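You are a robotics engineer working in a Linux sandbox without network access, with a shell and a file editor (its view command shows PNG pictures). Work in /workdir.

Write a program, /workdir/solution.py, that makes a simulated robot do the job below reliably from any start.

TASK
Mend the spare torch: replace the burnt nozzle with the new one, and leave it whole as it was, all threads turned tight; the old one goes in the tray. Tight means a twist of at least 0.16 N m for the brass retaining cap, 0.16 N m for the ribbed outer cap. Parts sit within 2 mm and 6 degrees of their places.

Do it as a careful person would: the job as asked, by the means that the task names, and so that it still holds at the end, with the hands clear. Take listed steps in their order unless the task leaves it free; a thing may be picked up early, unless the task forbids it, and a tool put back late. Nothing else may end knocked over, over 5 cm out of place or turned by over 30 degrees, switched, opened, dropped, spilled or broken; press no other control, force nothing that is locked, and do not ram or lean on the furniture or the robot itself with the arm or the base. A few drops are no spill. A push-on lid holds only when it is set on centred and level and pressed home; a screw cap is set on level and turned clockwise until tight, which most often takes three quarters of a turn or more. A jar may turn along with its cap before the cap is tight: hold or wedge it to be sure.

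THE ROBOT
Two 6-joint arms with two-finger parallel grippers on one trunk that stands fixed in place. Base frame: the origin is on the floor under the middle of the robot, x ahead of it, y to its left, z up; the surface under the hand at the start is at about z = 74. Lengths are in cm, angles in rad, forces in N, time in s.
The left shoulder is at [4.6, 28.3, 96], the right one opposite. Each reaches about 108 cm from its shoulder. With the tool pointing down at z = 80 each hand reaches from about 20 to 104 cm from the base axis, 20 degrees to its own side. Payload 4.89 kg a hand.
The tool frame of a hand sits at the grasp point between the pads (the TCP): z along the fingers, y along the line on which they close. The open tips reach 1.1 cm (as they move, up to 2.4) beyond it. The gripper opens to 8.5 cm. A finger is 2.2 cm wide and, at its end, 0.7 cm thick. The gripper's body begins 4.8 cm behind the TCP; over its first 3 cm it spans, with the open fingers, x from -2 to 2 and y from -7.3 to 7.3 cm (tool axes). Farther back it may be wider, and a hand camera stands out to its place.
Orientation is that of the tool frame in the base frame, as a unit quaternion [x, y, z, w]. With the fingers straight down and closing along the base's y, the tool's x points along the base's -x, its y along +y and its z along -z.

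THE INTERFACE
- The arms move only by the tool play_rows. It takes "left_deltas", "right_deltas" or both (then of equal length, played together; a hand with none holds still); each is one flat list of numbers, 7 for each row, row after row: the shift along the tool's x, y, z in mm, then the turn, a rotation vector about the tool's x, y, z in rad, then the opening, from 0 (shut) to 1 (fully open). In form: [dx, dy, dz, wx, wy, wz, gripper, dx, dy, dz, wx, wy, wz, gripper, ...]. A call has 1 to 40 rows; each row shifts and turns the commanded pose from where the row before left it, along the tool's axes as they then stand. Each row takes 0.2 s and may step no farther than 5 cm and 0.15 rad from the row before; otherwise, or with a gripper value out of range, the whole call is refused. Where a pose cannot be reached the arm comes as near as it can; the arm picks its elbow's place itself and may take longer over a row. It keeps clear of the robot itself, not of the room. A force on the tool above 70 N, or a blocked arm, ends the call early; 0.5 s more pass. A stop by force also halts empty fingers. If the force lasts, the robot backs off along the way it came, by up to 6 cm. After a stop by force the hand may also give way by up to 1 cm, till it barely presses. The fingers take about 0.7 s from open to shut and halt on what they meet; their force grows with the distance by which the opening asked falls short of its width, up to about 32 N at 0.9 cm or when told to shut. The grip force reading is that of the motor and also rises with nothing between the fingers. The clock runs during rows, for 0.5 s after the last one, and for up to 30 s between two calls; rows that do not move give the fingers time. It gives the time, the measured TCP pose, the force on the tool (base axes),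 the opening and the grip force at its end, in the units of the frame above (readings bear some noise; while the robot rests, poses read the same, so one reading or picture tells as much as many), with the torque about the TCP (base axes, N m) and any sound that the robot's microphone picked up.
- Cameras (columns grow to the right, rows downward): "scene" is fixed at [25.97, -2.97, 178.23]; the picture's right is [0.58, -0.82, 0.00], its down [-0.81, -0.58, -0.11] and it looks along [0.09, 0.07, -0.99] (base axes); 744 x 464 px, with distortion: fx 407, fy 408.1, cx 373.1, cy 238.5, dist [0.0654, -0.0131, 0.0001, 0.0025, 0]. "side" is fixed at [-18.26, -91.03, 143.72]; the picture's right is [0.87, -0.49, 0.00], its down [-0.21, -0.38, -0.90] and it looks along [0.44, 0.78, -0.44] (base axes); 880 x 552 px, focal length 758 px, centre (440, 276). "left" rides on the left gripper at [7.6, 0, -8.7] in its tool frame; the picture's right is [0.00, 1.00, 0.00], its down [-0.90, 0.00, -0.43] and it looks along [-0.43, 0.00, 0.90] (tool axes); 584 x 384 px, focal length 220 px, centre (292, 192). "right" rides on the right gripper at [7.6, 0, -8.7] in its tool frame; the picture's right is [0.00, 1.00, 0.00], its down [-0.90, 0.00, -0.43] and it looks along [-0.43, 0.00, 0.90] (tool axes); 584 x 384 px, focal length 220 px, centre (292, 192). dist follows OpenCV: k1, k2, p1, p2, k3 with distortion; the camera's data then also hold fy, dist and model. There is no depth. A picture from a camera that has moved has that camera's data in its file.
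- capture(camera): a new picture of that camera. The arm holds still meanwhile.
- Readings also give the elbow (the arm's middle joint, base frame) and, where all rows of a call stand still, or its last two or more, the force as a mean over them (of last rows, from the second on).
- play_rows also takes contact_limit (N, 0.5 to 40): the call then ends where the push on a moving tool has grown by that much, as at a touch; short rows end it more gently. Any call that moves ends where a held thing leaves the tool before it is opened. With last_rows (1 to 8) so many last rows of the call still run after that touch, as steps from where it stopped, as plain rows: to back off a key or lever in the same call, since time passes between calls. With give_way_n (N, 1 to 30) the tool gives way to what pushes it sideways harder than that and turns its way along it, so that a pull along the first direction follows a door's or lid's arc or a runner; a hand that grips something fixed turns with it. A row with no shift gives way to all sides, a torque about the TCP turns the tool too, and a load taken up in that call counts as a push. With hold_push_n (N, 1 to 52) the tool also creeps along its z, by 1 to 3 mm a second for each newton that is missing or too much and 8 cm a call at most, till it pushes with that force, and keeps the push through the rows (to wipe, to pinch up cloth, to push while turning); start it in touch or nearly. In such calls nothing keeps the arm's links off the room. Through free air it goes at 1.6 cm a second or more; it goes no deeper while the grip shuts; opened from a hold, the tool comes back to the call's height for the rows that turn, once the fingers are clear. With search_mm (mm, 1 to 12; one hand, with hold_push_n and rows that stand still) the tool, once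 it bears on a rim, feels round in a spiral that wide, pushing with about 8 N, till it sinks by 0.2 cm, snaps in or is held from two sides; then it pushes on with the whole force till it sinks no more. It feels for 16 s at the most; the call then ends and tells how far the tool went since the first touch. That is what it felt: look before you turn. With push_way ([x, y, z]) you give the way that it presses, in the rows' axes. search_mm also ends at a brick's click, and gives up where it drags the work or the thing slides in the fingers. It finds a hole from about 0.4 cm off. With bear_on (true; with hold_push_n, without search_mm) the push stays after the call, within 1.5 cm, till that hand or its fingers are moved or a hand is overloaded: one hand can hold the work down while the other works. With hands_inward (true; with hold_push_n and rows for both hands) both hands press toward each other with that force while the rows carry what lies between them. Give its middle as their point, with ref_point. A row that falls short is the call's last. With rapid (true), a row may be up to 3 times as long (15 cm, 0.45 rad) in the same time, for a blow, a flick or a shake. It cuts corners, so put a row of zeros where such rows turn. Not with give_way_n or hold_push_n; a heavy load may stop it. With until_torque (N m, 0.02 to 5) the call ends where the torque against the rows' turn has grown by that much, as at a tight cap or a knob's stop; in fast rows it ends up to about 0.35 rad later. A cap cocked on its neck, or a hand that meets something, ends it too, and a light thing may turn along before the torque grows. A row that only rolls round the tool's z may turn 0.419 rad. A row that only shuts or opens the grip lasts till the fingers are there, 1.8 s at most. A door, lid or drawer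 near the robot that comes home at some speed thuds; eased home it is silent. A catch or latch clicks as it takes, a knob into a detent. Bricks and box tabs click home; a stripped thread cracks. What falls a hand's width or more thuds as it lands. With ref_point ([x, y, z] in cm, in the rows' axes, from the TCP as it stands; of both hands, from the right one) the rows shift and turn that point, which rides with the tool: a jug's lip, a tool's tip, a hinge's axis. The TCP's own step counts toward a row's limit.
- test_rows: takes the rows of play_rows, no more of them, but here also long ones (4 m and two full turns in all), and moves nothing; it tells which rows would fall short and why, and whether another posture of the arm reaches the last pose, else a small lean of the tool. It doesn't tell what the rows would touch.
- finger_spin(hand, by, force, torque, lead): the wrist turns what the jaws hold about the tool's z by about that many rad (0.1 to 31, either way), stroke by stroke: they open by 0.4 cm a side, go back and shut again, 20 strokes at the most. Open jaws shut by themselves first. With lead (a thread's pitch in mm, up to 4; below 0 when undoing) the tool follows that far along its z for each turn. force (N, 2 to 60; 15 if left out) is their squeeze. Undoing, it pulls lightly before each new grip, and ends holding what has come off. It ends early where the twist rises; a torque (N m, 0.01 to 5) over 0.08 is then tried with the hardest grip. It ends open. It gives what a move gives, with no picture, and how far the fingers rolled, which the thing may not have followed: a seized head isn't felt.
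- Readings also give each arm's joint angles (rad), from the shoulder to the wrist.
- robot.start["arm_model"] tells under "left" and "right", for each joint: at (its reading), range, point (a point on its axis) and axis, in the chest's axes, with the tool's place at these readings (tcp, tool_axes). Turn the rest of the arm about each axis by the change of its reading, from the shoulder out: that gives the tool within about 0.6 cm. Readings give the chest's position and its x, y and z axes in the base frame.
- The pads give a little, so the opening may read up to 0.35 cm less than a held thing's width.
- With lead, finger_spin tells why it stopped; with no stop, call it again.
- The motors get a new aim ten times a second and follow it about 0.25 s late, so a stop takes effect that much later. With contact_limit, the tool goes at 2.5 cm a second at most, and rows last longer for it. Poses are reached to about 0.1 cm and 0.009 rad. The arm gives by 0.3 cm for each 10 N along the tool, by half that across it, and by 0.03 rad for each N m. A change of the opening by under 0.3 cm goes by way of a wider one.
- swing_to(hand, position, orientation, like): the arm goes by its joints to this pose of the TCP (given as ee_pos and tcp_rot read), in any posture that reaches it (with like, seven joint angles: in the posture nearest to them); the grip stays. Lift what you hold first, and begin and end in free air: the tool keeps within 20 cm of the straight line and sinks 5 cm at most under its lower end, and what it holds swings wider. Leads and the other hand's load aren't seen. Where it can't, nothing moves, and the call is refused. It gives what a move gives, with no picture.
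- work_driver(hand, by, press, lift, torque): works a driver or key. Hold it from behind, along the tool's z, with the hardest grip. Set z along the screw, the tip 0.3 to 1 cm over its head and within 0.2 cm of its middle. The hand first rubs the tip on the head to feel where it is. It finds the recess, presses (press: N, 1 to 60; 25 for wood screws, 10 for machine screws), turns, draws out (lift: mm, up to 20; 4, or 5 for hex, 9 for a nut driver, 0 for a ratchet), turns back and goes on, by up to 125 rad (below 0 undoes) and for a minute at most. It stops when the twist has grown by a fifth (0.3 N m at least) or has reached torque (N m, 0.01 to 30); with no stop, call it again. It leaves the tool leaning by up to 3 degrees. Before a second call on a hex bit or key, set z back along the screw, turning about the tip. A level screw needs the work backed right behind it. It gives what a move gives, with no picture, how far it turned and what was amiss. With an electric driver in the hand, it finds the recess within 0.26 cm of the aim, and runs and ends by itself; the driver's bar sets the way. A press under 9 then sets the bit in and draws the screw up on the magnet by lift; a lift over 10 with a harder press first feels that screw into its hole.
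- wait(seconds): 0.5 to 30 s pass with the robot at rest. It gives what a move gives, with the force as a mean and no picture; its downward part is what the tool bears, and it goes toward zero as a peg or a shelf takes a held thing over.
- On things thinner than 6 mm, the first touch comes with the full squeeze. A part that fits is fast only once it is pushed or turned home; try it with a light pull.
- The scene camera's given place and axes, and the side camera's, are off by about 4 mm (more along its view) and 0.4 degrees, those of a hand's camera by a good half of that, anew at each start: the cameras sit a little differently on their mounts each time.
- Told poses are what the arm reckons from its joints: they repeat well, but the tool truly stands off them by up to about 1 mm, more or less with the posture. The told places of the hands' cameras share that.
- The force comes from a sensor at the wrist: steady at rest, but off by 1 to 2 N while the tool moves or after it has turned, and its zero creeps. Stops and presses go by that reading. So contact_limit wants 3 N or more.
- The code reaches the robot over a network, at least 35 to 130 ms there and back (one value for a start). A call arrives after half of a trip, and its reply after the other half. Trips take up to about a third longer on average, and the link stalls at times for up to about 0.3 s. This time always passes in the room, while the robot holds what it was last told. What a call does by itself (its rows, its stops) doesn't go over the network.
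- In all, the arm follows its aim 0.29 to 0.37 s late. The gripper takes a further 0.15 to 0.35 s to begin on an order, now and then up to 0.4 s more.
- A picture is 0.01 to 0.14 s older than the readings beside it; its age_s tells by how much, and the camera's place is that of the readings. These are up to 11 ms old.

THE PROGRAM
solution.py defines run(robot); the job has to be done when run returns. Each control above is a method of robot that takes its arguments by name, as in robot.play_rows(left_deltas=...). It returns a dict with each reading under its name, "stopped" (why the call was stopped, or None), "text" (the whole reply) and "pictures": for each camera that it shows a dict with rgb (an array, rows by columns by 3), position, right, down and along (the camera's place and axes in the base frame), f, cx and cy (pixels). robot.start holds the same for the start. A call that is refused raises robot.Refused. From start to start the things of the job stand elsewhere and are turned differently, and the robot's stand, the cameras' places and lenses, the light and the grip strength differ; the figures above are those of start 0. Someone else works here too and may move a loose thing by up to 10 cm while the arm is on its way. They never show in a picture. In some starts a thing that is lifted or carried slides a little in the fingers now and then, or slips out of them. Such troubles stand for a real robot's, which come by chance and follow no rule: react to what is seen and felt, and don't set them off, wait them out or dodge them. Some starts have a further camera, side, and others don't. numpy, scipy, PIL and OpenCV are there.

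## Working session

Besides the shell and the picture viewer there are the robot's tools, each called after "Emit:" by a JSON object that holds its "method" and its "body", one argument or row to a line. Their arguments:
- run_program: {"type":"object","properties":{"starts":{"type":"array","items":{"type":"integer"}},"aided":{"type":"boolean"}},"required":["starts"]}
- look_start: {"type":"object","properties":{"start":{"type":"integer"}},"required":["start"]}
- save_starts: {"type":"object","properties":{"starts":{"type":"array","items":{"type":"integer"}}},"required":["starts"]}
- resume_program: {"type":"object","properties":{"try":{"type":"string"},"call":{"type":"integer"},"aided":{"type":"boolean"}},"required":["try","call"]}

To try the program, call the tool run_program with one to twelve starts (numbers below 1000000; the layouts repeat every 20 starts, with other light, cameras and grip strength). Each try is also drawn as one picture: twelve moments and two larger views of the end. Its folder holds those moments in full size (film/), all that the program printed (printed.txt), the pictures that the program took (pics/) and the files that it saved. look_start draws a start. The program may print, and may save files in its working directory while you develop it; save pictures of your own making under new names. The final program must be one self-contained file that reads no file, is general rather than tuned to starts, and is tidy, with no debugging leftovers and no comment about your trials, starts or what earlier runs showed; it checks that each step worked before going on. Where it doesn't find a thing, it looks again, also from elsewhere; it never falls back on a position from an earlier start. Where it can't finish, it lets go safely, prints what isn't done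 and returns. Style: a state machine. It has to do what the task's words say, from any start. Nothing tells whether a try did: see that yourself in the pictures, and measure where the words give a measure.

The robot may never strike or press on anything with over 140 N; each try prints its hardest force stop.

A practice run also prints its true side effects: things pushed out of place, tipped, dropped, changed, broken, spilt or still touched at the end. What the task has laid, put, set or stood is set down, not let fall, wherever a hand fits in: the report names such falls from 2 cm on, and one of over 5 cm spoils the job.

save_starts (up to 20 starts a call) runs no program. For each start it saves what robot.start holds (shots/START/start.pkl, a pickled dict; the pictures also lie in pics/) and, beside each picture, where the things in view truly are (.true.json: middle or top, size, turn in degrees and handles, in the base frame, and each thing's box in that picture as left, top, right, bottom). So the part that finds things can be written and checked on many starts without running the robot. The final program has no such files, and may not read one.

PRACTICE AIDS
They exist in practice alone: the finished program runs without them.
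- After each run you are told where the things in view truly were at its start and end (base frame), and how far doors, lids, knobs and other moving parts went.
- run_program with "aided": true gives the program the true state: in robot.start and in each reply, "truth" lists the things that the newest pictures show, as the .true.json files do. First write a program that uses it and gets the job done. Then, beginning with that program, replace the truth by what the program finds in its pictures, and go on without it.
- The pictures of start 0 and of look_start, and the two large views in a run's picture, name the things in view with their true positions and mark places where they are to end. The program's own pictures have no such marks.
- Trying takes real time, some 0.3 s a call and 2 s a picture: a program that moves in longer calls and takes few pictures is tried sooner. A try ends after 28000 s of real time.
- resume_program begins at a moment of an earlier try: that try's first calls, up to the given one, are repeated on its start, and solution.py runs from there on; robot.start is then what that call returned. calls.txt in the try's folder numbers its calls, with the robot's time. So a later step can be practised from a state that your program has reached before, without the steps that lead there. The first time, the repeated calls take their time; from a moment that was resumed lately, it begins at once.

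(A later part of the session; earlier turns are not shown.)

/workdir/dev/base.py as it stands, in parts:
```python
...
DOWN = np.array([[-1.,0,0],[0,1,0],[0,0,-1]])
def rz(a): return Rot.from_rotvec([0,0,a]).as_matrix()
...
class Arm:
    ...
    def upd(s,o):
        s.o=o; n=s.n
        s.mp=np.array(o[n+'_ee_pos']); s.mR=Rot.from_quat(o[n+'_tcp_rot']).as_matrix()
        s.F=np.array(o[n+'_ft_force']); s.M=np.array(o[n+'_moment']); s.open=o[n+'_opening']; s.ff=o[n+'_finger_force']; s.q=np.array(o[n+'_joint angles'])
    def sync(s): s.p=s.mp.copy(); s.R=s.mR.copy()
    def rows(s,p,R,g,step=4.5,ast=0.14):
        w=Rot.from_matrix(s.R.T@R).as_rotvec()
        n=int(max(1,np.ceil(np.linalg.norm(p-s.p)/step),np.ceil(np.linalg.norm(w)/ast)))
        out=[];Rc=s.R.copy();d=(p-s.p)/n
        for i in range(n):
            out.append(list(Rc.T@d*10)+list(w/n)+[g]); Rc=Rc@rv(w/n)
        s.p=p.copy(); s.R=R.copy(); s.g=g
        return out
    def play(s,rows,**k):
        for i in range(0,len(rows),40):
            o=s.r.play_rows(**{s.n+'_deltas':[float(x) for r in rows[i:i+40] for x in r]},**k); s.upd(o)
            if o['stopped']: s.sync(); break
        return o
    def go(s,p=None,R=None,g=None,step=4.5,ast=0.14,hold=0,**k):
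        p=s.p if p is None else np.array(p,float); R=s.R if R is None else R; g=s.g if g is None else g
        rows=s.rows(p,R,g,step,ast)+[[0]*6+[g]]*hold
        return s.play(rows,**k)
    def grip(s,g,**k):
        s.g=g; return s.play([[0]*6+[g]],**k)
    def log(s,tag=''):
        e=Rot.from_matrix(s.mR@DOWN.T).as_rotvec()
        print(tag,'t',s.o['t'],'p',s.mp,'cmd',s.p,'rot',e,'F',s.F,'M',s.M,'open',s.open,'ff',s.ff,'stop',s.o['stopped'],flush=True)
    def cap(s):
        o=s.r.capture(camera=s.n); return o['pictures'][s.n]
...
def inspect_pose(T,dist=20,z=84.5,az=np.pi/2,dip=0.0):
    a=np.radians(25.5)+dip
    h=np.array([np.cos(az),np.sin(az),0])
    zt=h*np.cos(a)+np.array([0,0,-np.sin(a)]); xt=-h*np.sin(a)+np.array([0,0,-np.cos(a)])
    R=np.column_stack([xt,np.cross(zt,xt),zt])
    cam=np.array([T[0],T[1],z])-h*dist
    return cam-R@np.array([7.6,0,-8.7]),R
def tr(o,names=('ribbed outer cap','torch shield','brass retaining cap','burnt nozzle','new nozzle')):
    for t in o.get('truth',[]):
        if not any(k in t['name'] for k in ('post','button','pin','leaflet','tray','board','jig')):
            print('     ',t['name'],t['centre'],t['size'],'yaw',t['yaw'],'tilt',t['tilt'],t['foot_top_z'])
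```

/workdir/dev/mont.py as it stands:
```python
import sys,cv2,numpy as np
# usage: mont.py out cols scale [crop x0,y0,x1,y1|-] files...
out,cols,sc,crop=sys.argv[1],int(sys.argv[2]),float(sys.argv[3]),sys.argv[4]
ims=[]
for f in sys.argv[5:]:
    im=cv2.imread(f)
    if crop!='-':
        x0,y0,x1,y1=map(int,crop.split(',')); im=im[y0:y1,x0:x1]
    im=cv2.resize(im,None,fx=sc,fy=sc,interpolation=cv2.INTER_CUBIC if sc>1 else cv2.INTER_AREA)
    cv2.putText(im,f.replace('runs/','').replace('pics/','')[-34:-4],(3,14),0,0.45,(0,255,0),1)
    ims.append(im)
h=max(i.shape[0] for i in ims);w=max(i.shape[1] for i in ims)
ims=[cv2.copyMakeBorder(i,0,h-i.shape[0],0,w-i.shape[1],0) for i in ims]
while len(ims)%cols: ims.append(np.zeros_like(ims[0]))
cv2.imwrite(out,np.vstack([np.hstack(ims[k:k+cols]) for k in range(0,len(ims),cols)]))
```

Emit:
{"method": "run_program", "body": {
  "starts": [0],
  "aided": true
}}

```text
start 0: the program ran to its end; ended at 32 s after 24 calls; force stops 0; side effects: tip cup is still touched; picture: runs/004_start0/film.png
truly, at the start (base frame, cm): new nozzle middle [37.8, 30.8, 75.6], turned -99.0 degrees; torch shield middle [38.0, 0.0, 86.9], turned -90.0 degrees; ribbed outer cap middle [38.0, 0.0, 83.9], turned -90.0 degrees; tip tray top [37.5, -20.9, 74.4], turned -106.0 degrees; torch leaflet middle [65.7, 5.8, 87.3], turned -78.0 degrees; nozzle peg board middle [37.0, 20.6, 75.0], turned -98.0 degrees
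truly, at the end (base frame, cm): new nozzle middle [37.8, 30.8, 75.6], turned -99.0 degrees; torch shield middle [38.0, 0.0, 86.9], turned -90.0 degrees; ribbed outer cap middle [38.0, 0.0, 83.9], turned 87.0 degrees; tip tray top [37.5, -20.9, 74.4], turned -106.0 degrees; spare torch head middle [38.0, 0.0, 79.6], turned -90.0 degrees; tray middle [37.5, -20.9, 75.4], turned -106.0 degrees; nozzle peg board middle [37.0, 20.6, 75.0], turned -98.0 degrees; torch leaflet middle [65.7, 5.8, 87.3], turned -78.0 degrees; black rest button middle [52.4, -48.8, 76.3], turned -90.0 degrees; blue heel post middle [57.8, -48.8, 76.7], turned -90.0 degrees

      new nozzle [37.8, 30.8, 75.6] [2.4, 2.4, 3.2] yaw -99.0 tilt 0 [74.0, 77.2]
      torch shield [38.0, 0.0, 86.9] [3.3, 3.3, 2.3] yaw -90.0 tilt 0 [85.7, 88.0]
      ribbed outer cap [38.0, 0.0, 83.9] [5.2, 5.2, 6.4] yaw -74.0 tilt 0 [80.7, 87.1]
      spare torch head [38.0, 0.0, 79.6] [12.4, 10.0, 11.2] yaw -90.0 tilt 0 [74.0, 85.2]
turn t 24.1 p [37.96 -0.02 84.29] cmd [38.   0.  84.2] rot [ 0.     0.002 -0.875] F [-3.5 -0.6  1.5] M [-0.24 -0.11 -0.07] open 5.2 ff 31.6 stop None
turn t 25.4 p [37.95 -0.03 84.3 ] cmd [38.   0.  84.2] rot [-0.002  0.002 -0.476] F [-4.  -0.1  3.6] M [-0.21 -0.09 -0.07] open 5.2 ff 31.6 stop None
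turn t 26.8 p [37.94 -0.04 84.31] cmd [38.   0.  84.2] rot [-0.002  0.002 -0.07 ] F [-3.9 -1.4  3.2] M [-0.01 -0.09 -0.05] open 5.2 ff 31.5 stop None
turn t 28.2 p [37.95 -0.06 84.32] cmd [38.   0.  84.2] rot [-0.002  0.004  0.327] F [-2.9 -2.   3. ] M [ 0.06  0.04 -0.04] open 5.2 ff 31.3 stop None
turn t 29.6 p [37.95 -0.07 84.33] cmd [38.   0.  84.2] rot [-0.002  0.002  0.726] F [-1.9 -2.   2.6] M [ 0.06  0.15 -0.01] open 5.2 ff 32.1 stop None
turn t 30.9 p [37.95 -0.11 84.34] cmd [38.   0.  84.2] rot [-0.004  0.002  1.127] F [-1.6 -2.8  1.5] M [0.21 0.17 0.01] open 5.2 ff 31.6 stop None
turn t 32.3 p [37.97 -0.11 84.35] cmd [38.   0.  84.2] rot [-0.004  0.002  1.528] F [-1.1 -2.9  1. ] M [0.25 0.23 0.02] open 5.2 ff 31.5 stop None
      new nozzle [37.8, 30.8, 75.6] [2.4, 2.4, 3.2] yaw -99.0 tilt 0 [74.0, 77.2]
      torch shield [38.0, 0.0, 86.9] [3.3, 3.3, 2.3] yaw -90.0 tilt 0 [85.7, 88.0]
      ribbed outer cap [38.0, 0.0, 83.9] [5.2, 5.2, 6.4] yaw 87.0 tilt 0 [80.7, 87.2]
      spare torch head [38.0, 0.0, 79.6] [12.4, 10.0, 11.2] yaw -90.0 tilt 0 [74.0, 85.2]
t: 32.3
left_ee_pos: [37.97, -0.11, 84.35]
left_tcp_rot: [-0.692, 0.722, -0.002, -0.001]
left_ft_force: [-1.1, -2.9, 1.0]
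left_moment: [0.25, 0.23, 0.02]
left_opening: 5.2
left_finger_force: 31.5
left_joint angles: [0.663, 0.321, 0.0, 2.039, 2.363, 1.569, 2.19]
left_elbow: [16.08, 33.18, 136.29]
right_ee_pos: [38.02, -10.85, 87.62]
right_tcp_rot: [-0.598, 0.598, 0.376, 0.379]
right_ft_force: [-0.7, -1.3, 3.6]
right_moment: [-0.52, -0.15, -0.15]
right_opening: 8.51
right_finger_force: 0.1
right_joint angles: [-0.131, 0.194, 0.0, 2.621, 2.553, 0.461, -1.864]
right_elbow: [14.18, -42.39, 137.69]
left joints allow a turn about the tool's z of: [5.236, -0.873]
chest position: [-0.02, 0.01, 96.02]
chest axes: [[1.0, 0.0, 0.0001], [0.0, 1.0, 0.0], [-0.0001, 0.0, 1.0]]
```

```bash
cd /workdir; d=$(ls -d runs/* | tail -1); echo $d; cat $d/printed.txt | head -50; python3 dev/mont.py pics/m1.png 2 1.3 - $(ls $d/pics/*.png | grep -v 000_)
```

```text
runs/004_start0
 t 3.2 p [ 38.04 -25.02 109.97] cmd [ 38. -25. 110.] rot [0.    0.    1.572] F [0.1 0.4 2.1] M [-0.16 -0.07  0.  ] open 8.51 ff 0.0 stop None
 t 7.5 p [ 38.05 -10.84  87.61] cmd [ 38.    -10.876  87.614] rot [ 0.875 -0.88   1.388] F [-0.4 -1.7  4.4] M [-0.6  -0.14 -0.09] open 8.51 ff 0.0 stop None
[-0.131  0.195  0.     2.62   2.555  0.461 -1.864]
      new nozzle [37.8, 30.8, 75.6] [2.4, 2.4, 3.2] yaw -99.0 tilt 0 [74.0, 77.2]
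      torch shield [38.0, 0.0, 86.9] [3.3, 3.3, 2.3] yaw -90.0 tilt 0 [85.7, 88.0]
      ribbed outer cap [38.0, 0.0, 83.9] [5.2, 5.2, 6.4] yaw -90.0 tilt 0 [80.6, 87.1]
      spare torch head [38.0, 0.0, 79.6] [12.4, 10.0, 11.2] yaw -90.0 tilt 0 [74.0, 85.2]
at t 13.0 p [38.05 -0.04 84.25] cmd [38.   0.  84.2] rot [ 0.004  0.002 -1.565] F [-1.9  2.   2.5] M [-0.31 -0.23 -0.05] open 6.84 ff 0.1 stop None
[ 0.665  0.325  0.     2.035  2.36   1.574 -0.901]
grip t 15.2 p [38.   -0.05 84.27] cmd [38.   0.  84.2] rot [ 0.002  0.002 -1.568] F [-1.9  2.4  3. ] M [-0.37 -0.22 -0.06] open 5.2 ff 31.7 stop None
grip t 16.8 p [38.   -0.05 84.27] cmd [38.   0.  84.2] rot [ 0.002  0.002 -1.568] F [-1.8  2.2  2.6] M [-0.36 -0.21 -0.06] open 5.2 ff 31.9 stop None
      new nozzle [37.8, 30.8, 75.6] [2.4, 2.4, 3.2] yaw -99.0 tilt 0 [74.0, 77.2]
      torch shield [38.0, 0.0, 86.9] [3.3, 3.3, 2.3] yaw -90.0 tilt 0 [85.7, 88.0]
      ribbed outer cap [38.0, 0.0, 83.9] [5.2, 5.2, 6.4] yaw -90.0 tilt 0 [80.6, 87.1]
      spare torch head [38.0, 0.0, 79.6] [12.4, 10.0, 11.2] yaw -90.0 tilt 0 [74.0, 85.2]
turn t 17.9 p [38.   -0.05 84.27] cmd [38.   0.  84.2] rot [ 0.     0.002 -1.534] F [-1.3  1.8  3.1] M [-0.27 -0.19 -0.36] open 5.2 ff 31.8 stop None
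turn t 18.9 p [37.97 -0.02 84.28] cmd [38.   0.  84.2] rot [ 0.     0.002 -1.479] F [-2.3  1.6  2.7] M [-0.28 -0.25 -0.36] open 5.2 ff 31.4 stop None
turn t 19.9 p [37.97 -0.02 84.28] cmd [38.   0.  84.2] rot [ 0.     0.002 -1.431] F [-3.8 -0.7  2. ] M [-0.2  -0.16 -0.33] open 5.2 ff 31.5 stop None
turn t 20.9 p [37.97 -0.02 84.28] cmd [38.   0.  84.2] rot [ 0.002  0.002 -1.377] F [-3.8  0.6  2.2] M [-0.41 -0.17 -0.29] open 5.2 ff 32.2 stop None
turn t 21.8 p [37.97 -0.02 84.28] cmd [38.   0.  84.2] rot [ 0.002  0.002 -1.33 ] F [-4.5  0.1  2.3] M [-0.31 -0.25 -0.27] open 5.2 ff 31.6 stop None
turn t 22.8 p [37.97 -0.02 84.28] cmd [38.   0.  84.2] rot [ 0.     0.002 -1.28 ] F [-3.7 -0.6  2.7] M [-0.22 -0.16 -0.22] open 5.2 ff 31.8 stop None
      new nozzle [37.8, 30.8, 75.6] [2.4, 2.4, 3.2] yaw -99.0 tilt 0 [74.0, 77.2]
      torch shield [38.0, 0.0, 86.9] [3.3, 3.3, 2.3] yaw -90.0 tilt 0 [85.7, 88.0]
      ribbed outer cap [38.0, 0.0, 83.9] [5.2, 5.2, 6.4] yaw -74.0 tilt 0 [80.7, 87.1]
      spare torch head [38.0, 0.0, 79.6] [12.4, 10.0, 11.2] yaw -90.0 tilt 0 [74.0, 85.2]
turn t 24.1 p [37.96 -0.02 84.29] cmd [38.   0.  84.2] rot [ 0.     0.002 -0.875] F [-3.5 -0.6  1.5] M [-0.24 -0.11 -0.07] open 5.2 ff 31.6 stop None
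turn t 25.4 p [37.95 -0.03 84.3 ] cmd [38.   0.  84.2] rot [-0.002  0.002 -0.476] F [-4.  -0.1  3.6] M [-0.21 -0.09 -0.07] open 5.2 ff 31.6 stop None
turn t 26.8 p [37.94 -0.04 84.31] cmd [38.   0.  84.2] rot [-0.002  0.002 -0.07 ] F [-3.9 -1.4  3.2] M [-0.01 -0.09 -0.05] open 5.2 ff 31.5 stop None
turn t 28.2 p [37.95 -0.06 84.32] cmd [38.   0.  84.2] rot [-0.002  0.004  0.327] F [-2.9 -2.   3. ] M [ 0.06  0.04 -0.04] open 5.2 ff 31.3 stop None
turn t 29.6 p [37.95 -0.07 84.33] cmd [38.   0.  84.2] rot [-0.002  0.002  0.726] F [-1.9 -2.   2.6] M [ 0.06  0.15 -0.01] open 5.2 ff 32.1 stop None
turn t 30.9 p [37.95 -0.11 84.34] cmd [38.   0.  84.2] rot [-0.004  0.002  1.127] F [-1.6 -2.8  1.5] M [0.21 0.17 0.01] open 5.2 ff 31.6 stop None
turn t 32.3 p [37.97 -0.11 84.35] cmd [38.   0.  84.2] rot [-0.004  0.002  1.528] F [-1.1 -2.9  1. ] M [0.25 0.23 0.02] open 5.2 ff 31.5 stop None
      new nozzle [37.8, 30.8, 75.6] [2.4, 2.4, 3.2] yaw -99.0 tilt 0 [74.0, 77.2]
      torch shield [38.0, 0.0, 86.9] [3.3, 3.3, 2.3] yaw -90.0 tilt 0 [85.7, 88.0]
      ribbed outer cap [38.0, 0.0, 83.9] [5.2, 5.2, 6.4] yaw 87.0 tilt 0 [80.7, 87.2]
      spare torch head [38.0, 0.0, 79.6] [12.4, 10.0, 11.2] yaw -90.0 tilt 0 [74.0, 85.2]
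t: 32.3
left_ee_pos: [37.97, -0.11, 84.35]
left_tcp_rot: [-0.692, 0.722, -0.002, -0.001]
left_ft_force: [-1.1, -2.9, 1.0]
left_moment: [0.25, 0.23, 0.02]
left_opening: 5.2
left_finger_force: 31.5
left_joint angles: [0.663, 0.321, 0.0, 2.039, 2.363, 1.569, 2.19]
left_elbow: [16.08, 33.18, 136.29]
right_ee_pos: [38.02, -10.85, 87.62]
right_tcp_rot: [-0.598, 0.598, 0.376, 0.379]
right_ft_force: [-0.7, -1.3, 3.6]
right_moment: [-0.52, -0.15, -0.15]
right_opening: 8.51
```

View /workdir/pics/m1.png

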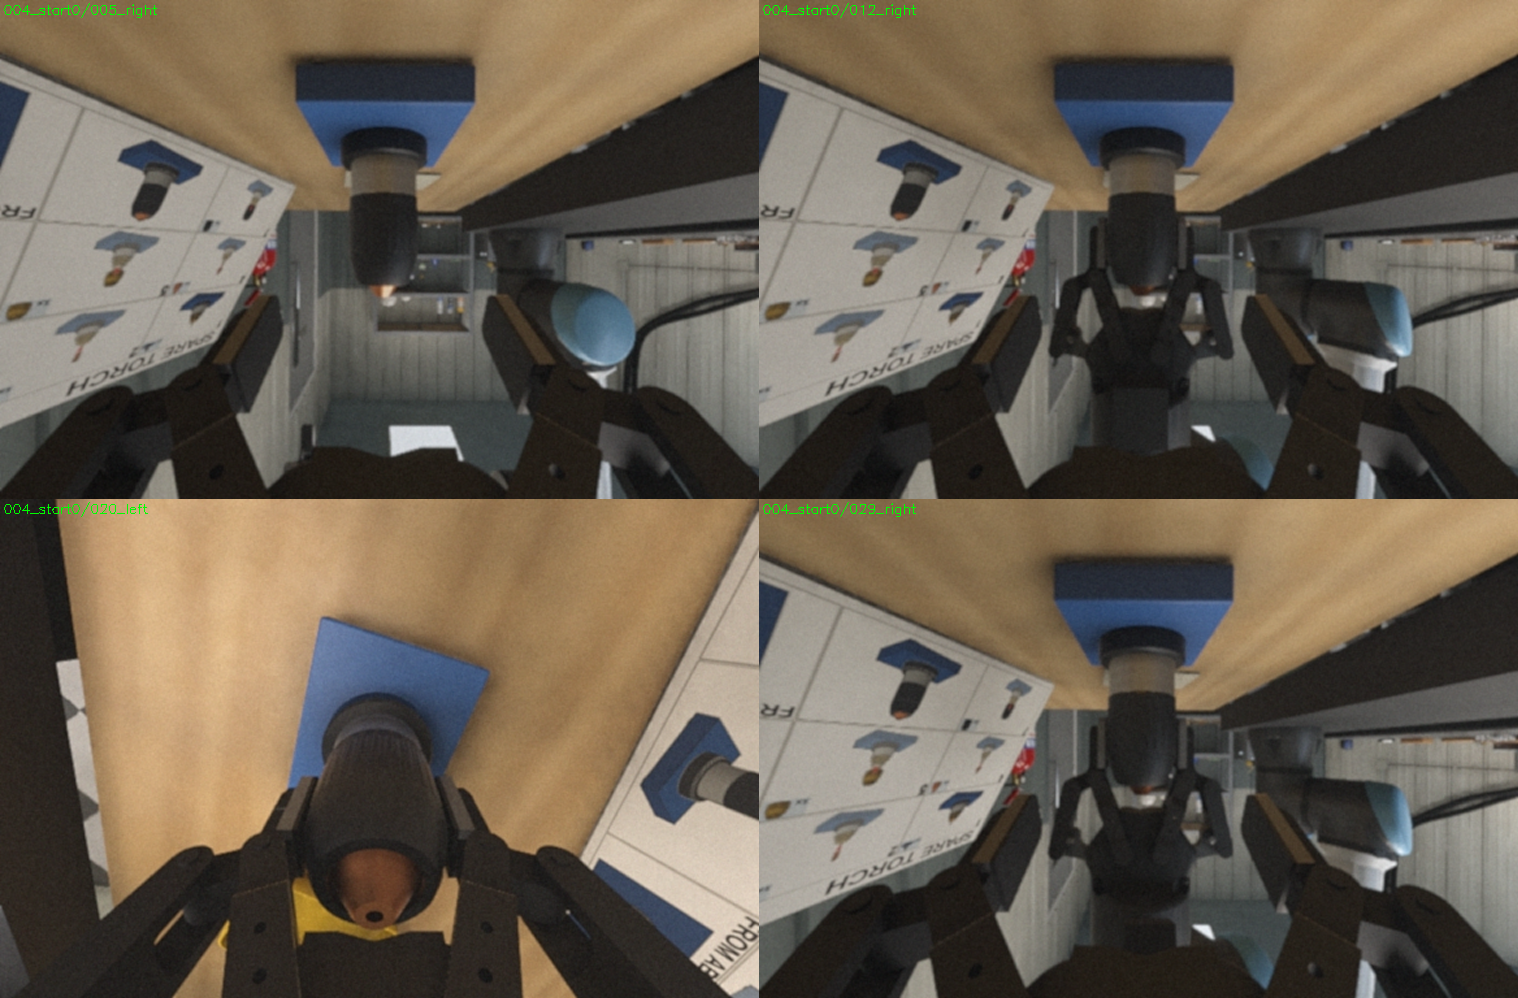

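```bash
cd /workdir; cat > dev/e3.py <<'EOF'
def run(robot):
    L=Arm(robot,'left'); Rr=Arm(robot,'right')
    L.g=0
    L.grip(0.72); L.go([38,0,84.35],DOWN,ast=0.4); L.log()
    o=robot.finger_spin(hand='left',by=-25,force=20,lead=-2); L.upd(o); L.sync(); L.g=0
    print(o['text'].split('left_ee_pos')[0], [ (k,v) for k,v in o.items() if not k.startswith(('left_','right_','chest','truth','text'))]); L.log('spun')
    tr(robot.capture(camera='right'))
    for i in range(3):
        L.go(L.p+[0,0,0.15]); L.log('up')
    tr(robot.capture(camera='right'))
EOF
cat dev/base.py dev/e3.py > solution.py
```

```text
(no output)
```

Emit:
{"method": "resume_program", "body": {
  "try": "runs/004_start0",
  "call": 24,
  "aided": true
}}

```text
start 0: the program ran to its end; ended at 109 s after 8 calls; force stops 0; side effects: tip cup is still touched; picture: runs/005_start0/film.png
truly, at the start (base frame, cm): new nozzle middle [37.8, 30.8, 75.6], turned -99.0 degrees; torch shield middle [38.0, 0.0, 86.9], turned -90.0 degrees; ribbed outer cap middle [38.0, 0.0, 83.9], turned -90.0 degrees; tip tray top [37.5, -20.9, 74.4], turned -106.0 degrees; torch leaflet middle [65.7, 5.8, 87.3], turned -78.0 degrees; nozzle peg board middle [37.0, 20.6, 75.0], turned -98.0 degrees
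truly, at the end (base frame, cm): new nozzle middle [37.8, 30.8, 75.6], turned -99.0 degrees; torch shield middle [38.0, 0.0, 86.9], turned -90.0 degrees; ribbed outer cap middle [38.0, 0.0, 84.3], turned -164.0 degrees; tip tray top [37.5, -20.9, 74.4], turned -106.0 degrees; spare torch head middle [38.0, 0.0, 79.6], turned -90.0 degrees; tray middle [37.5, -20.9, 75.4], turned -106.0 degrees; nozzle peg board middle [37.0, 20.6, 75.0], turned -98.0 degrees; torch leaflet middle [65.7, 5.8, 87.3], turned -78.0 degrees; black rest button middle [52.4, -48.8, 76.3], turned -90.0 degrees; blue heel post middle [57.8, -48.8, 76.7], turned -90.0 degrees
 t 35.8 p [38.04  0.05 84.26] cmd [38.    0.   84.35] rot [0.002 0.    0.   ] F [0.2 0.5 0.3] M [-0.09  0.03 -0.01] open 6.12 ff 0.0 stop None
t: 104.5
 [('stopped', None), ('t', 104.5), ('fingers rolled', -14.486), ('strokes', 6), ('pictures', {})]
spun t 104.5 p [38.01 -0.08 84.73] cmd [38.01 -0.08 84.73] rot [-0.007  0.009  1.912] F [ 2.9 -2.1 -2.8] M [0.33 0.36 0.05] open 6.52 ff 0.1 stop None
      new nozzle [37.8, 30.8, 75.6] [2.4, 2.4, 3.2] yaw -99.0 tilt 0 [74.0, 77.2]
      torch shield [38.0, 0.0, 86.9] [3.3, 3.3, 2.3] yaw -90.0 tilt 0 [85.7, 88.0]
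      ribbed outer cap [38.0, 0.0, 84.3] [5.2, 5.2, 6.4] yaw -164.0 tilt 0 [81.1, 87.5]
      spare torch head [38.0, 0.0, 79.6] [12.4, 10.0, 11.2] yaw -90.0 tilt 0 [74.0, 85.2]
up t 106.5 p [38.01 -0.09 84.83] cmd [38.01 -0.08 84.88] rot [-0.007  0.009  1.912] F [ 2.  -1.6 -2.4] M [0.25 0.22 0.05] open 5.2 ff 31.8 stop None
up t 107.4 p [38.01 -0.09 84.83] cmd [38.01 -0.08 85.03] rot [-0.009  0.012  1.912] F [ 3.  -1.7 -8.9] M [0.18 0.25 0.06] open 5.2 ff 31.6 stop None
up t 108.4 p [38.01 -0.09 84.84] cmd [38.01 -0.08 85.18] rot [-0.012  0.009  1.912] F [  2.7  -1.8 -12.6] M [0.19 0.23 0.06] open 5.2 ff 31.5 stop None
      new nozzle [37.8, 30.8, 75.6] [2.4, 2.4, 3.2] yaw -99.0 tilt 0 [74.0, 77.2]
      torch shield [38.0, 0.0, 86.9] [3.3, 3.3, 2.3] yaw -90.0 tilt 0 [85.7, 88.0]
      ribbed outer cap [38.0, 0.0, 84.3] [5.2, 5.2, 6.4] yaw -164.0 tilt 0 [81.1, 87.5]
      spare torch head [38.0, 0.0, 79.6] [12.4, 10.0, 11.2] yaw -90.0 tilt 0 [74.0, 85.2]
```

```bash
cd /workdir; d=$(ls -d runs/* | tail -1); echo $d; tail -12 $d/calls.txt
```

```text
runs/005_start0
21 29.6 s play_rows
22 30.9 s play_rows
23 32.3 s play_rows
24 32.4 s capture
25 34.2 s play_rows
26 35.8 s play_rows
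27 104.5 s finger_spin
28 104.6 s capture
29 106.5 s play_rows
30 107.4 s play_rows
31 108.4 s play_rows
32 108.5 s capture
```

```bash
cd /workdir; cat >> dev/base.py <<'EOF'
def yaw_of(R):
    M=R@DOWN.T; return np.arctan2(M[1,0],M[0,0])
def roll(A,ang,lead,g=None,ast=0.41,hold=0,**k):
    "turn about +z by ang (ccw positive), rising lead cm per turn"
    g=A.g if g is None else g
    n=int(np.ceil(abs(ang)/ast)); rows=[]
    for i in range(n):
        rows+=A.rows(A.p+[0,0,lead*ang/n/2/np.pi],rz(ang/n)@A.R,g,ast=0.418)
    return A.play(rows+[[0]*6+[g]]*hold,**k)
EOF
cat > dev/e3.py <<'EOF'
def run(robot):
    L=Arm(robot,'left'); Rr=Arm(robot,'right')
    L.g=0; L.log(); print(L.q)
    L.grip(0.72);  L.go(hold=2); L.log(); L.sync()
    L.go([38,0,84.7],rz(yaw_of(L.R))@DOWN,hold=2); L.log()
    for k in range(3):
        roll(L,-2.9-L.q[6],0,hold=1); L.log('back'); print(L.q)
        L.grip(0); L.log('grip')
        for j in range(4):
            try:
                roll(L,1.45,0.15); L.log('roll')
            except robot.Refused as e:
                print(e); return
        tr(robot.capture(camera='right'))
        f0=L.F[2]
        L.go(L.p+[0,0,0.25]); L.log('up')
        if L.F[2]-f0>-3: break
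        L.go(L.p-[0,0,0.25])
        L.grip(0.72)
    else: return
    for i in range(3):
        L.go(L.p+[0,0,0.3]); L.log('up')
    L.go(L.p+[0,0,8],contact_limit=6); L.log('up')
    tr(robot.capture(camera='right'))
    tr(robot.capture(camera='left'))
EOF
cat dev/base.py dev/e3.py > solution.py
```

```text
(no output)
```

Emit:
{"method": "resume_program", "body": {
  "try": "runs/005_start0",
  "call": 28,
  "aided": true
}}

```text
start 0: the program ran to its end; ended at 129 s after 17 calls; force stops 0; side effects: tip cup is still touched; picture: runs/006_start0/film.png
truly, at the start (base frame, cm): new nozzle middle [37.8, 30.8, 75.6], turned -99.0 degrees; torch shield middle [38.0, 0.0, 86.9], turned -90.0 degrees; ribbed outer cap middle [38.0, 0.0, 83.9], turned -90.0 degrees; tip tray top [37.5, -20.9, 74.4], turned -106.0 degrees; torch leaflet middle [65.7, 5.8, 87.3], turned -78.0 degrees; nozzle peg board middle [37.0, 20.6, 75.0], turned -98.0 degrees
truly, at the end (base frame, cm): torch shield middle [38.0, 0.0, 86.9], turned -90.0 degrees; brass retaining cap middle [38.0, 0.0, 84.1], turned -90.0 degrees; ribbed outer cap middle [38.0, 0.0, 93.5], turned 169.0 degrees; tip tray top [37.5, -20.9, 74.4], turned -106.0 degrees; spare torch head middle [38.0, 0.0, 79.6], turned -90.0 degrees; tray middle [37.5, -20.9, 75.4], turned -106.0 degrees; nozzle peg board middle [37.0, 20.6, 75.0], turned -98.0 degrees; torch leaflet middle [65.7, 5.8, 87.3], turned -78.0 degrees; black rest button middle [52.4, -48.8, 76.3], turned -90.0 degrees; blue heel post middle [57.8, -48.8, 76.7], turned -90.0 degrees
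p t 114.9 p [37.94 -0.05 84.75] cmd [38.   0.  84.7] rot [-0.003  0.006  2.716] F [-2.1  3.7  3.6] M [-0.69 -0.16 -0.11] open 5.11 ff 31.1 stop None
roll t 116.5 p [37.97 -0.07 84.8 ] cmd [38.     0.    84.735] rot [ 0.005 -0.007 -2.118] F [-3.5 -0.4  3.1] M [-0.56 -0.38 -0.08] open 5.11 ff 31.6 stop None
roll t 118.1 p [37.97 -0.07 84.81] cmd [38.     0.    84.769] rot [ 0.002 -0.006 -0.664] F [ 1.3 -1.   1.4] M [-0.35 -0.17 -0.03] open 5.11 ff 31.7 stop None
roll t 119.7 p [37.98 -0.06 84.8 ] cmd [38.     0.    84.804] rot [0.002 0.    0.784] F [ 0.7 -0.7 -1.6] M [0.12 0.08 0.03] open 5.11 ff 31.4 stop None
roll t 121.2 p [37.98 -0.06 84.81] cmd [38.     0.    84.838] rot [ 0.    -0.007  2.235] F [ 2.8 -2.  -2.4] M [0.34 0.34 0.06] open 5.11 ff 31.6 stop None
      torch shield [38.0, 0.0, 86.9] [3.3, 3.3, 2.3] yaw -90.0 tilt 0 [85.7, 88.0]
      ribbed outer cap [38.0, 0.0, 84.3] [5.2, 5.2, 6.4] yaw 169.0 tilt 1 [81.1, 87.6]
      spare torch head [38.0, 0.0, 79.6] [12.4, 10.0, 11.2] yaw -90.0 tilt 0 [74.0, 85.2]
up t 122.3 p [37.97 -0.04 85.1 ] cmd [38.     0.    85.088] rot [ 0.    -0.007  2.235] F [ 2.1 -2.  -3.6] M [0.32 0.23 0.08] open 5.11 ff 31.4 stop None
up t 123.3 p [37.95 -0.02 85.4 ] cmd [38.     0.    85.388] rot [ 0.    -0.007  2.235] F [ 2.5 -2.4 -3.2] M [0.38 0.3  0.07] open 5.11 ff 31.0 stop None
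up t 124.3 p [37.97 -0.05 85.71] cmd [38.     0.    85.688] rot [ 0.    -0.007  2.235] F [ 2.7 -2.2 -3. ] M [0.37 0.32 0.06] open 5.11 ff 31.9 stop None
up t 125.2 p [37.96 -0.04 86.  ] cmd [38.     0.    85.988] rot [ 0.    -0.007  2.235] F [ 2.2 -2.1 -2.9] M [0.34 0.25 0.08] open 5.11 ff 31.3 stop None
up t 129.2 p [37.93 -0.02 93.98] cmd [38.     0.    93.988] rot [-0.002 -0.005  2.235] F [-0.5 -0.5 -2. ] M [ 0.08 -0.06 -0.01] open 5.11 ff 31.6 stop None
      torch shield [38.0, 0.0, 86.9] [3.3, 3.3, 2.3] yaw -90.0 tilt 0 [85.7, 88.0]
      brass retaining cap [38.0, 0.0, 84.1] [4.0, 4.0, 4.5] yaw -90.0 tilt 0 [81.8, 86.3]
      ribbed outer cap [38.0, 0.0, 93.5] [5.2, 5.2, 6.4] yaw 169.0 tilt 1 [90.3, 96.8]
      spare torch head [38.0, 0.0, 79.6] [12.4, 10.0, 11.2] yaw -90.0 tilt 0 [74.0, 85.2]
      torch shield [38.0, 0.0, 86.9] [3.3, 3.3, 2.3] yaw -90.0 tilt 0 [85.7, 88.0]
      brass retaining cap [38.0, 0.0, 84.1] [4.0, 4.0, 4.5] yaw -90.0 tilt 0 [81.8, 86.3]
      ribbed outer cap [38.0, 0.0, 93.5] [5.2, 5.2, 6.4] yaw 169.0 tilt 1 [90.3, 96.8]
      spare torch head [38.0, 0.0, 79.6] [12.4, 10.0, 11.2] yaw -90.0 tilt 0 [74.0, 85.2]
```

```bash
cd /workdir; d=$(ls -d runs/* | tail -1); echo $d; head -c 3000 $d/printed.txt
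```

```text
runs/006_start0
 t 104.6 p [38.02 -0.09 84.72] cmd [38.02 -0.09 84.72] rot [-0.007  0.012  1.912] F [ 3.  -2.2 -2.9] M [0.34 0.38 0.05] open 6.52 ff 0.1 stop None
[0.66  0.312 0.    2.039 2.358 1.562 2.571]
 t 107.7 p [38.02 -0.09 84.72] cmd [38.02 -0.09 84.72] rot [-0.007  0.012  1.912] F [ 3.1 -1.7 -3.3] M [0.26 0.38 0.04] open 6.12 ff 0.0 stop None
 t 109.1 p [37.92 -0.02 84.73] cmd [38.   0.  84.7] rot [-0.002 -0.002  1.912] F [ 3.1 -2.2 -2.9] M [0.36 0.39 0.06] open 6.12 ff 0.1 stop None
back t 112.9 p [37.97  0.01 84.72] cmd [38.   0.  84.7] rot [0.003 0.003 2.719] F [-3.   2.8  3.9] M [-0.44 -0.37 -0.08] open 6.12 ff 0.1 stop None
[ 0.661  0.314  0.     2.033  2.346  1.569 -2.904]
grip t 114.9 p [37.94 -0.05 84.75] cmd [38.   0.  84.7] rot [-0.003  0.006  2.716] F [-2.1  3.7  3.6] M [-0.69 -0.16 -0.11] open 5.11 ff 31.1 stop None
roll t 116.5 p [37.97 -0.07 84.8 ] cmd [38.     0.    84.735] rot [ 0.005 -0.007 -2.118] F [-3.5 -0.4  3.1] M [-0.56 -0.38 -0.08] open 5.11 ff 31.6 stop None
roll t 118.1 p [37.97 -0.07 84.81] cmd [38.     0.    84.769] rot [ 0.002 -0.006 -0.664] F [ 1.3 -1.   1.4] M [-0.35 -0.17 -0.03] open 5.11 ff 31.7 stop None
roll t 119.7 p [37.98 -0.06 84.8 ] cmd [38.     0.    84.804] rot [0.002 0.    0.784] F [ 0.7 -0.7 -1.6] M [0.12 0.08 0.03] open 5.11 ff 31.4 stop None
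roll t 121.2 p [37.98 -0.06 84.81] cmd [38.     0.    84.838] rot [ 0.    -0.007  2.235] F [ 2.8 -2.  -2.4] M [0.34 0.34 0.06] open 5.11 ff 31.6 stop None
      torch shield [38.0, 0.0, 86.9] [3.3, 3.3, 2.3] yaw -90.0 tilt 0 [85.7, 88.0]
      ribbed outer cap [38.0, 0.0, 84.3] [5.2, 5.2, 6.4] yaw 169.0 tilt 1 [81.1, 87.6]
      spare torch head [38.0, 0.0, 79.6] [12.4, 10.0, 11.2] yaw -90.0 tilt 0 [74.0, 85.2]
up t 122.3 p [37.97 -0.04 85.1 ] cmd [38.     0.    85.088] rot [ 0.    -0.007  2.235] F [ 2.1 -2.  -3.6] M [0.32 0.23 0.08] open 5.11 ff 31.4 stop None
up t 123.3 p [37.95 -0.02 85.4 ] cmd [38.     0.    85.388] rot [ 0.    -0.007  2.235] F [ 2.5 -2.4 -3.2] M [0.38 0.3  0.07] open 5.11 ff 31.0 stop None
up t 124.3 p [37.97 -0.05 85.71] cmd [38.     0.    85.688] rot [ 0.    -0.007  2.235] F [ 2.7 -2.2 -3. ] M [0.37 0.32 0.06] open 5.11 ff 31.9 stop None
up t 125.2 p [37.96 -0.04 86.  ] cmd [38.     0.    85.988] rot [ 0.    -0.007  2.235] F [ 2.2 -2.1 -2.9] M [0.34 0.25 0.08] open 5.11 ff 31.3 stop None
up t 129.2 p [37.93 -0.02 93.98] cmd [38.     0.    93.988] rot [-0.002 -0.005  2.235] F [-0.5 -0.5 -2. ] M [ 0.08 -0.06 -0.01] open 5.11 ff 31.6 stop None
      torch shield [38.0, 0.0, 86.9] [3.3, 3.3, 2.3] yaw -90.0 tilt 0 [85.7, 88.0]
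      brass retaining cap [38.0, 0.0, 84.1] [4.0, 4.0, 4.5] yaw -90.0 tilt 0 [81.8, 86.3]
      ribbed outer cap [38.0, 0.0, 93.5] [5.2, 5.2, 6.4] yaw 169.0 tilt 1 [90.3, 96.8]
      spare torch head [38.0, 0.0, 79.6] [12.4, 10.0, 11.2] yaw -90.0 tilt 0 [74.0, 85.2]
      torch shield [38.0, 0.0, 86.9] [3.3, 3.3, 2.3] yaw -90.0 tilt 0 [85.7, 88.0]
      brass retaining cap [38.0, 0.0, 84.1] [4.0, 4.0, 4.5] yaw -90.0 tilt 0 [81.8,
```

```bash
cd /workdir; cat > dev/e3.py <<'EOF'
def run(robot):
    L=Arm(robot,'left'); Rr=Arm(robot,'right')
    L.g=0
    L.go([38,0,95],rz(yaw_of(L.R))@DOWN)
    roll(L,-yaw_of(L.R),0); L.cap()
    L.go([50,12,95])
    L.go([50,12,78.6],hold=2); L.log('above')
    L.go([50,12,77.0],step=0.1,contact_limit=4); L.log('down'); print(L.o['text'].split('left_ee_pos')[0])
    L.grip(0.72); L.go([50,12,86],hold=2); tr(robot.capture(camera='left'))
    L.go([50,12,95]); L.go([38,0,95],g=0.6)
    L.go([38,0,88.0],hold=2); tr(robot.capture(camera='left'))
    L.go([38,0,105])
    T=np.array([38.,0])
    p,R=inspect_pose(T,11,z=84.5)
    Rr.go(p,R,hold=2,step=2); Rr.log(); Rr.cap()
    p,R=inspect_pose(T,22,z=84.5)
    Rr.go(p,R,hold=2)
EOF
cat dev/base.py dev/e3.py > solution.py; tail -1 runs/006_start0/calls.txt
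```

```text
45 129.4 s capture
```

Emit:
{"method": "resume_program", "body": {
  "try": "runs/006_start0",
  "call": 45,
  "aided": true
}}

```text
start 0: the program ran to its end; ended at 153 s after 17 calls; force stops 0; side effects: none; picture: runs/007_start0/film.png
truly, at the start (base frame, cm): new nozzle middle [37.8, 30.8, 75.6], turned -99.0 degrees; torch shield middle [38.0, 0.0, 86.9], turned -90.0 degrees; ribbed outer cap middle [38.0, 0.0, 83.9], turned -90.0 degrees; tip tray top [37.5, -20.9, 74.4], turned -106.0 degrees; torch leaflet middle [65.7, 5.8, 87.3], turned -78.0 degrees; nozzle peg board middle [37.0, 20.6, 75.0], turned -98.0 degrees
truly, at the end (base frame, cm): new nozzle middle [37.8, 30.8, 75.6], turned -99.0 degrees; torch shield middle [38.0, 0.0, 86.9], turned -90.0 degrees; brass retaining cap middle [38.0, 0.0, 84.1], turned -90.0 degrees; ribbed outer cap middle [50.0, 12.0, 77.2], turned 41.0 degrees; tip tray top [37.5, -20.9, 74.4], turned -106.0 degrees; spare torch head middle [38.0, 0.0, 79.6], turned -90.0 degrees; tray middle [37.5, -20.9, 75.4], turned -106.0 degrees; torch leaflet middle [65.7, 5.8, 87.3], turned -78.0 degrees; nozzle peg board middle [37.0, 20.6, 75.0], turned -98.0 degrees; black rest button middle [52.4, -48.8, 76.3], turned -90.0 degrees; blue heel post middle [57.8, -48.8, 76.7], turned -90.0 degrees
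above t 136.1 p [50.08 11.95 78.54] cmd [50.  12.  78.6] rot [-0.006  0.004 -0.002] F [-2.   2.1  2. ] M [-0.33 -0.23 -0.06] open 5.11 ff 31.3 stop None
down t 139.0 p [50.05 11.93 77.7 ] cmd [50.05 11.93 77.7 ] rot [-0.006  0.004 -0.002] F [0.5 0.8 0.6] M [-0.06  0.07 -0.01] open 5.11 ff 31.4 stop stopped in row 12 (left hand): the force on the tool changed by as much as was asked; the commanded pose now lies on the row's line, as far along as the tool got
t: 139.0

      new nozzle [37.8, 30.8, 75.6] [2.4, 2.4, 3.2] yaw -99.0 tilt 0 [74.0, 77.2]
      torch shield [38.0, 0.0, 86.9] [3.3, 3.3, 2.3] yaw -90.0 tilt 0 [85.7, 88.0]
      brass retaining cap [38.0, 0.0, 84.1] [4.0, 4.0, 4.5] yaw -90.0 tilt 0 [81.8, 86.3]
      ribbed outer cap [50.0, 12.0, 77.2] [5.2, 5.2, 6.4] yaw 41.0 tilt 0 [74.0, 80.4]
      spare torch head [38.0, 0.0, 79.6] [12.4, 10.0, 11.2] yaw -90.0 tilt 0 [74.0, 85.2]
      new nozzle [37.8, 30.8, 75.6] [2.4, 2.4, 3.2] yaw -99.0 tilt 0 [74.0, 77.2]
      torch shield [38.0, 0.0, 86.9] [3.3, 3.3, 2.3] yaw -90.0 tilt 0 [85.7, 88.0]
      brass retaining cap [38.0, 0.0, 84.1] [4.0, 4.0, 4.5] yaw -90.0 tilt 0 [81.8, 86.3]
      ribbed outer cap [50.0, 12.0, 77.2] [5.2, 5.2, 6.4] yaw 41.0 tilt 0 [74.0, 80.4]
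      spare torch head [38.0, 0.0, 79.6] [12.4, 10.0, 11.2] yaw -90.0 tilt 0 [74.0, 85.2]
 t 151.1 p [38.    0.13 87.64] cmd [38.     0.124 87.614] rot [ 0.872 -0.879  1.387] F [-0.3 -1.3  3.5] M [-0.5  -0.13 -0.09] open 8.51 ff 0.0 stop None
```

```bash
cd /workdir; d=$(ls -d runs/* | tail -1); echo $d; ls $d/pics; python3 dev/mont.py pics/m1.png 2 2.4 130,60,454,360 $(ls $d/pics/*.png | tail -4)
```

```text
runs/007_start0
057_left.json
057_left.png
060_left.json
060_left.png
067_left.json
067_left.png
072_left.json
072_left.png
075_right.json
075_right.png
```

View /workdir/pics/m1.png

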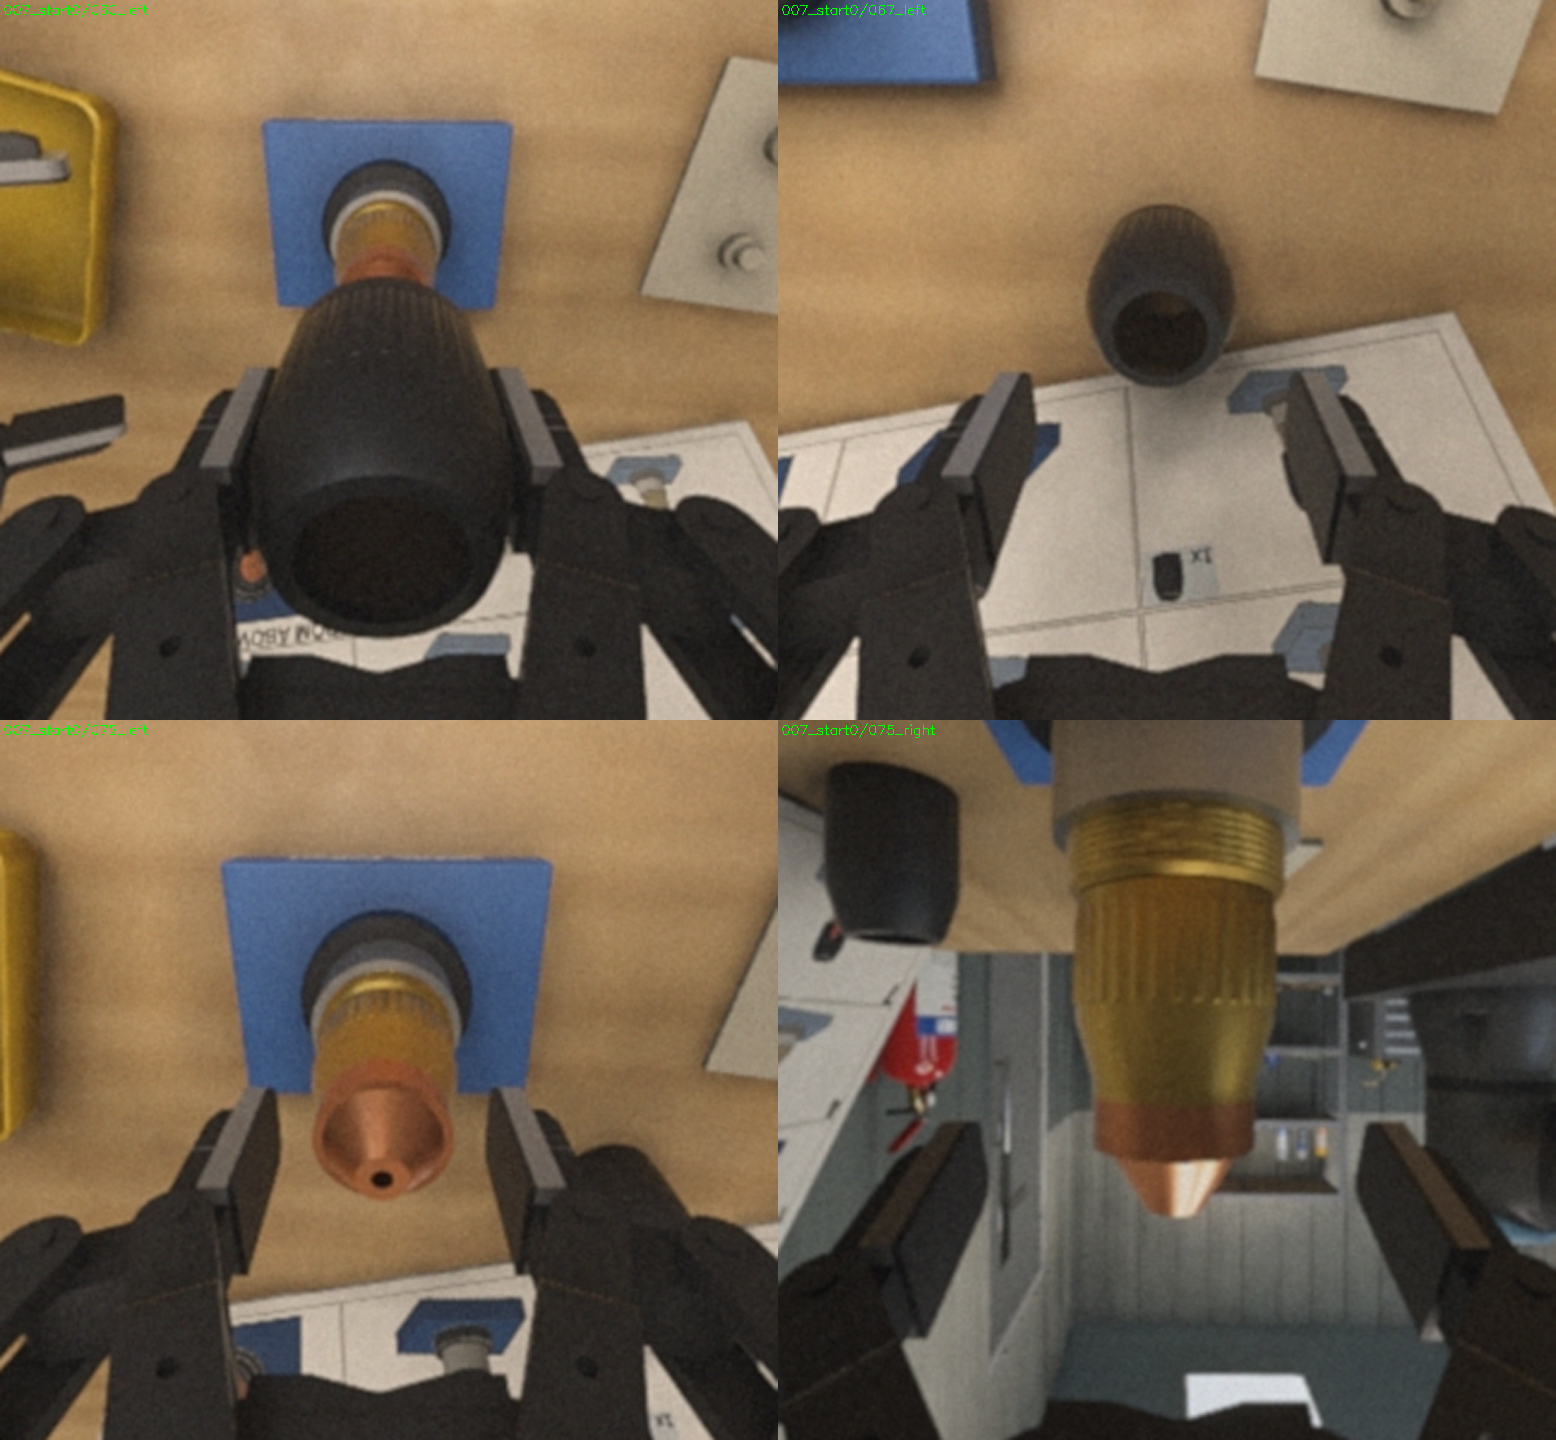

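```bash
cd /workdir; cat > dev/e4.py <<'EOF'
def run(robot):
    L=Arm(robot,'left'); Rr=Arm(robot,'right')
    T=np.array([38.,0])
    def insp(d=11,z=84.5):
        keep=L.p.copy()
        L.go([38,0,108])
        p,R=inspect_pose(T,d,z=z); Rr.go(p,R,hold=1,step=3); tr(robot.capture(camera='right'))
        p,R=inspect_pose(T,24,z=84.5); Rr.go(p,R)
    def put(xy,z,g):
        L.go([*xy,L.p[2]]); L.go([*xy,z+0.6],hold=1); L.log('above')
        L.go([*xy,z-0.6],step=0.1,contact_limit=3); L.log('down'); tr(L.o)
        L.grip(g); L.go([*xy,z+5],hold=1); tr(robot.capture(camera='left'))
        L.go([*xy,96])
    p,R=inspect_pose(T,24,z=84.5); Rr.go(p,R)
    # shield
    L.go([38,0,88.2],DOWN,g=0.55,hold=2); L.log('at shield')
    L.grip(0); L.log('grip'); tr(robot.capture(camera='left'))
    for i in range(3):
        L.go(L.p+[0,0,0.25]); L.log('up')
    L.go([38,0,93]); tr(L.o)
    put([28,10],88.2-11.7,0.55)
    insp()
    L.go([38,0,89],DOWN,g=0.6,hold=1); L.cap()
    # brass
    z=84.5
    L.go([38,0,z],hold=1)
    tot=0
    for k in range(6):
        roll(L,-2.9-L.q[6],0,hold=1); L.log('back')
        L.grip(0); L.log('grip')
        if k==0:
            for j in range(8):
                roll(L,0.1,0.15); L.log('roll')
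            roll(L,5,0.15)
        else: roll(L,5.8,0.15)
        L.log('roll'); tr(L.o)
        f0=L.F[2]
        L.go(L.p+[0,0,0.25]); L.log('up')
        if L.F[2]-f0>-3: break
        L.go(L.p-[0,0,0.25])
        L.grip(0.58)
    else: return
    L.go([38,0,92]); roll(L,-yaw_of(L.R) if abs(yaw_of(L.R))<3 else -3,0); tr(robot.capture(camera='left'))
    put([48,22],84.5-7.8,0.6)
    insp()
    L.go([38,0,89],DOWN,g=0.5,hold=1); tr(robot.capture(camera='left'))
EOF
cat dev/base.py dev/e4.py > solution.py; tail -1 runs/007_start0/calls.txt
```

```text
62 153.0 s play_rows
```

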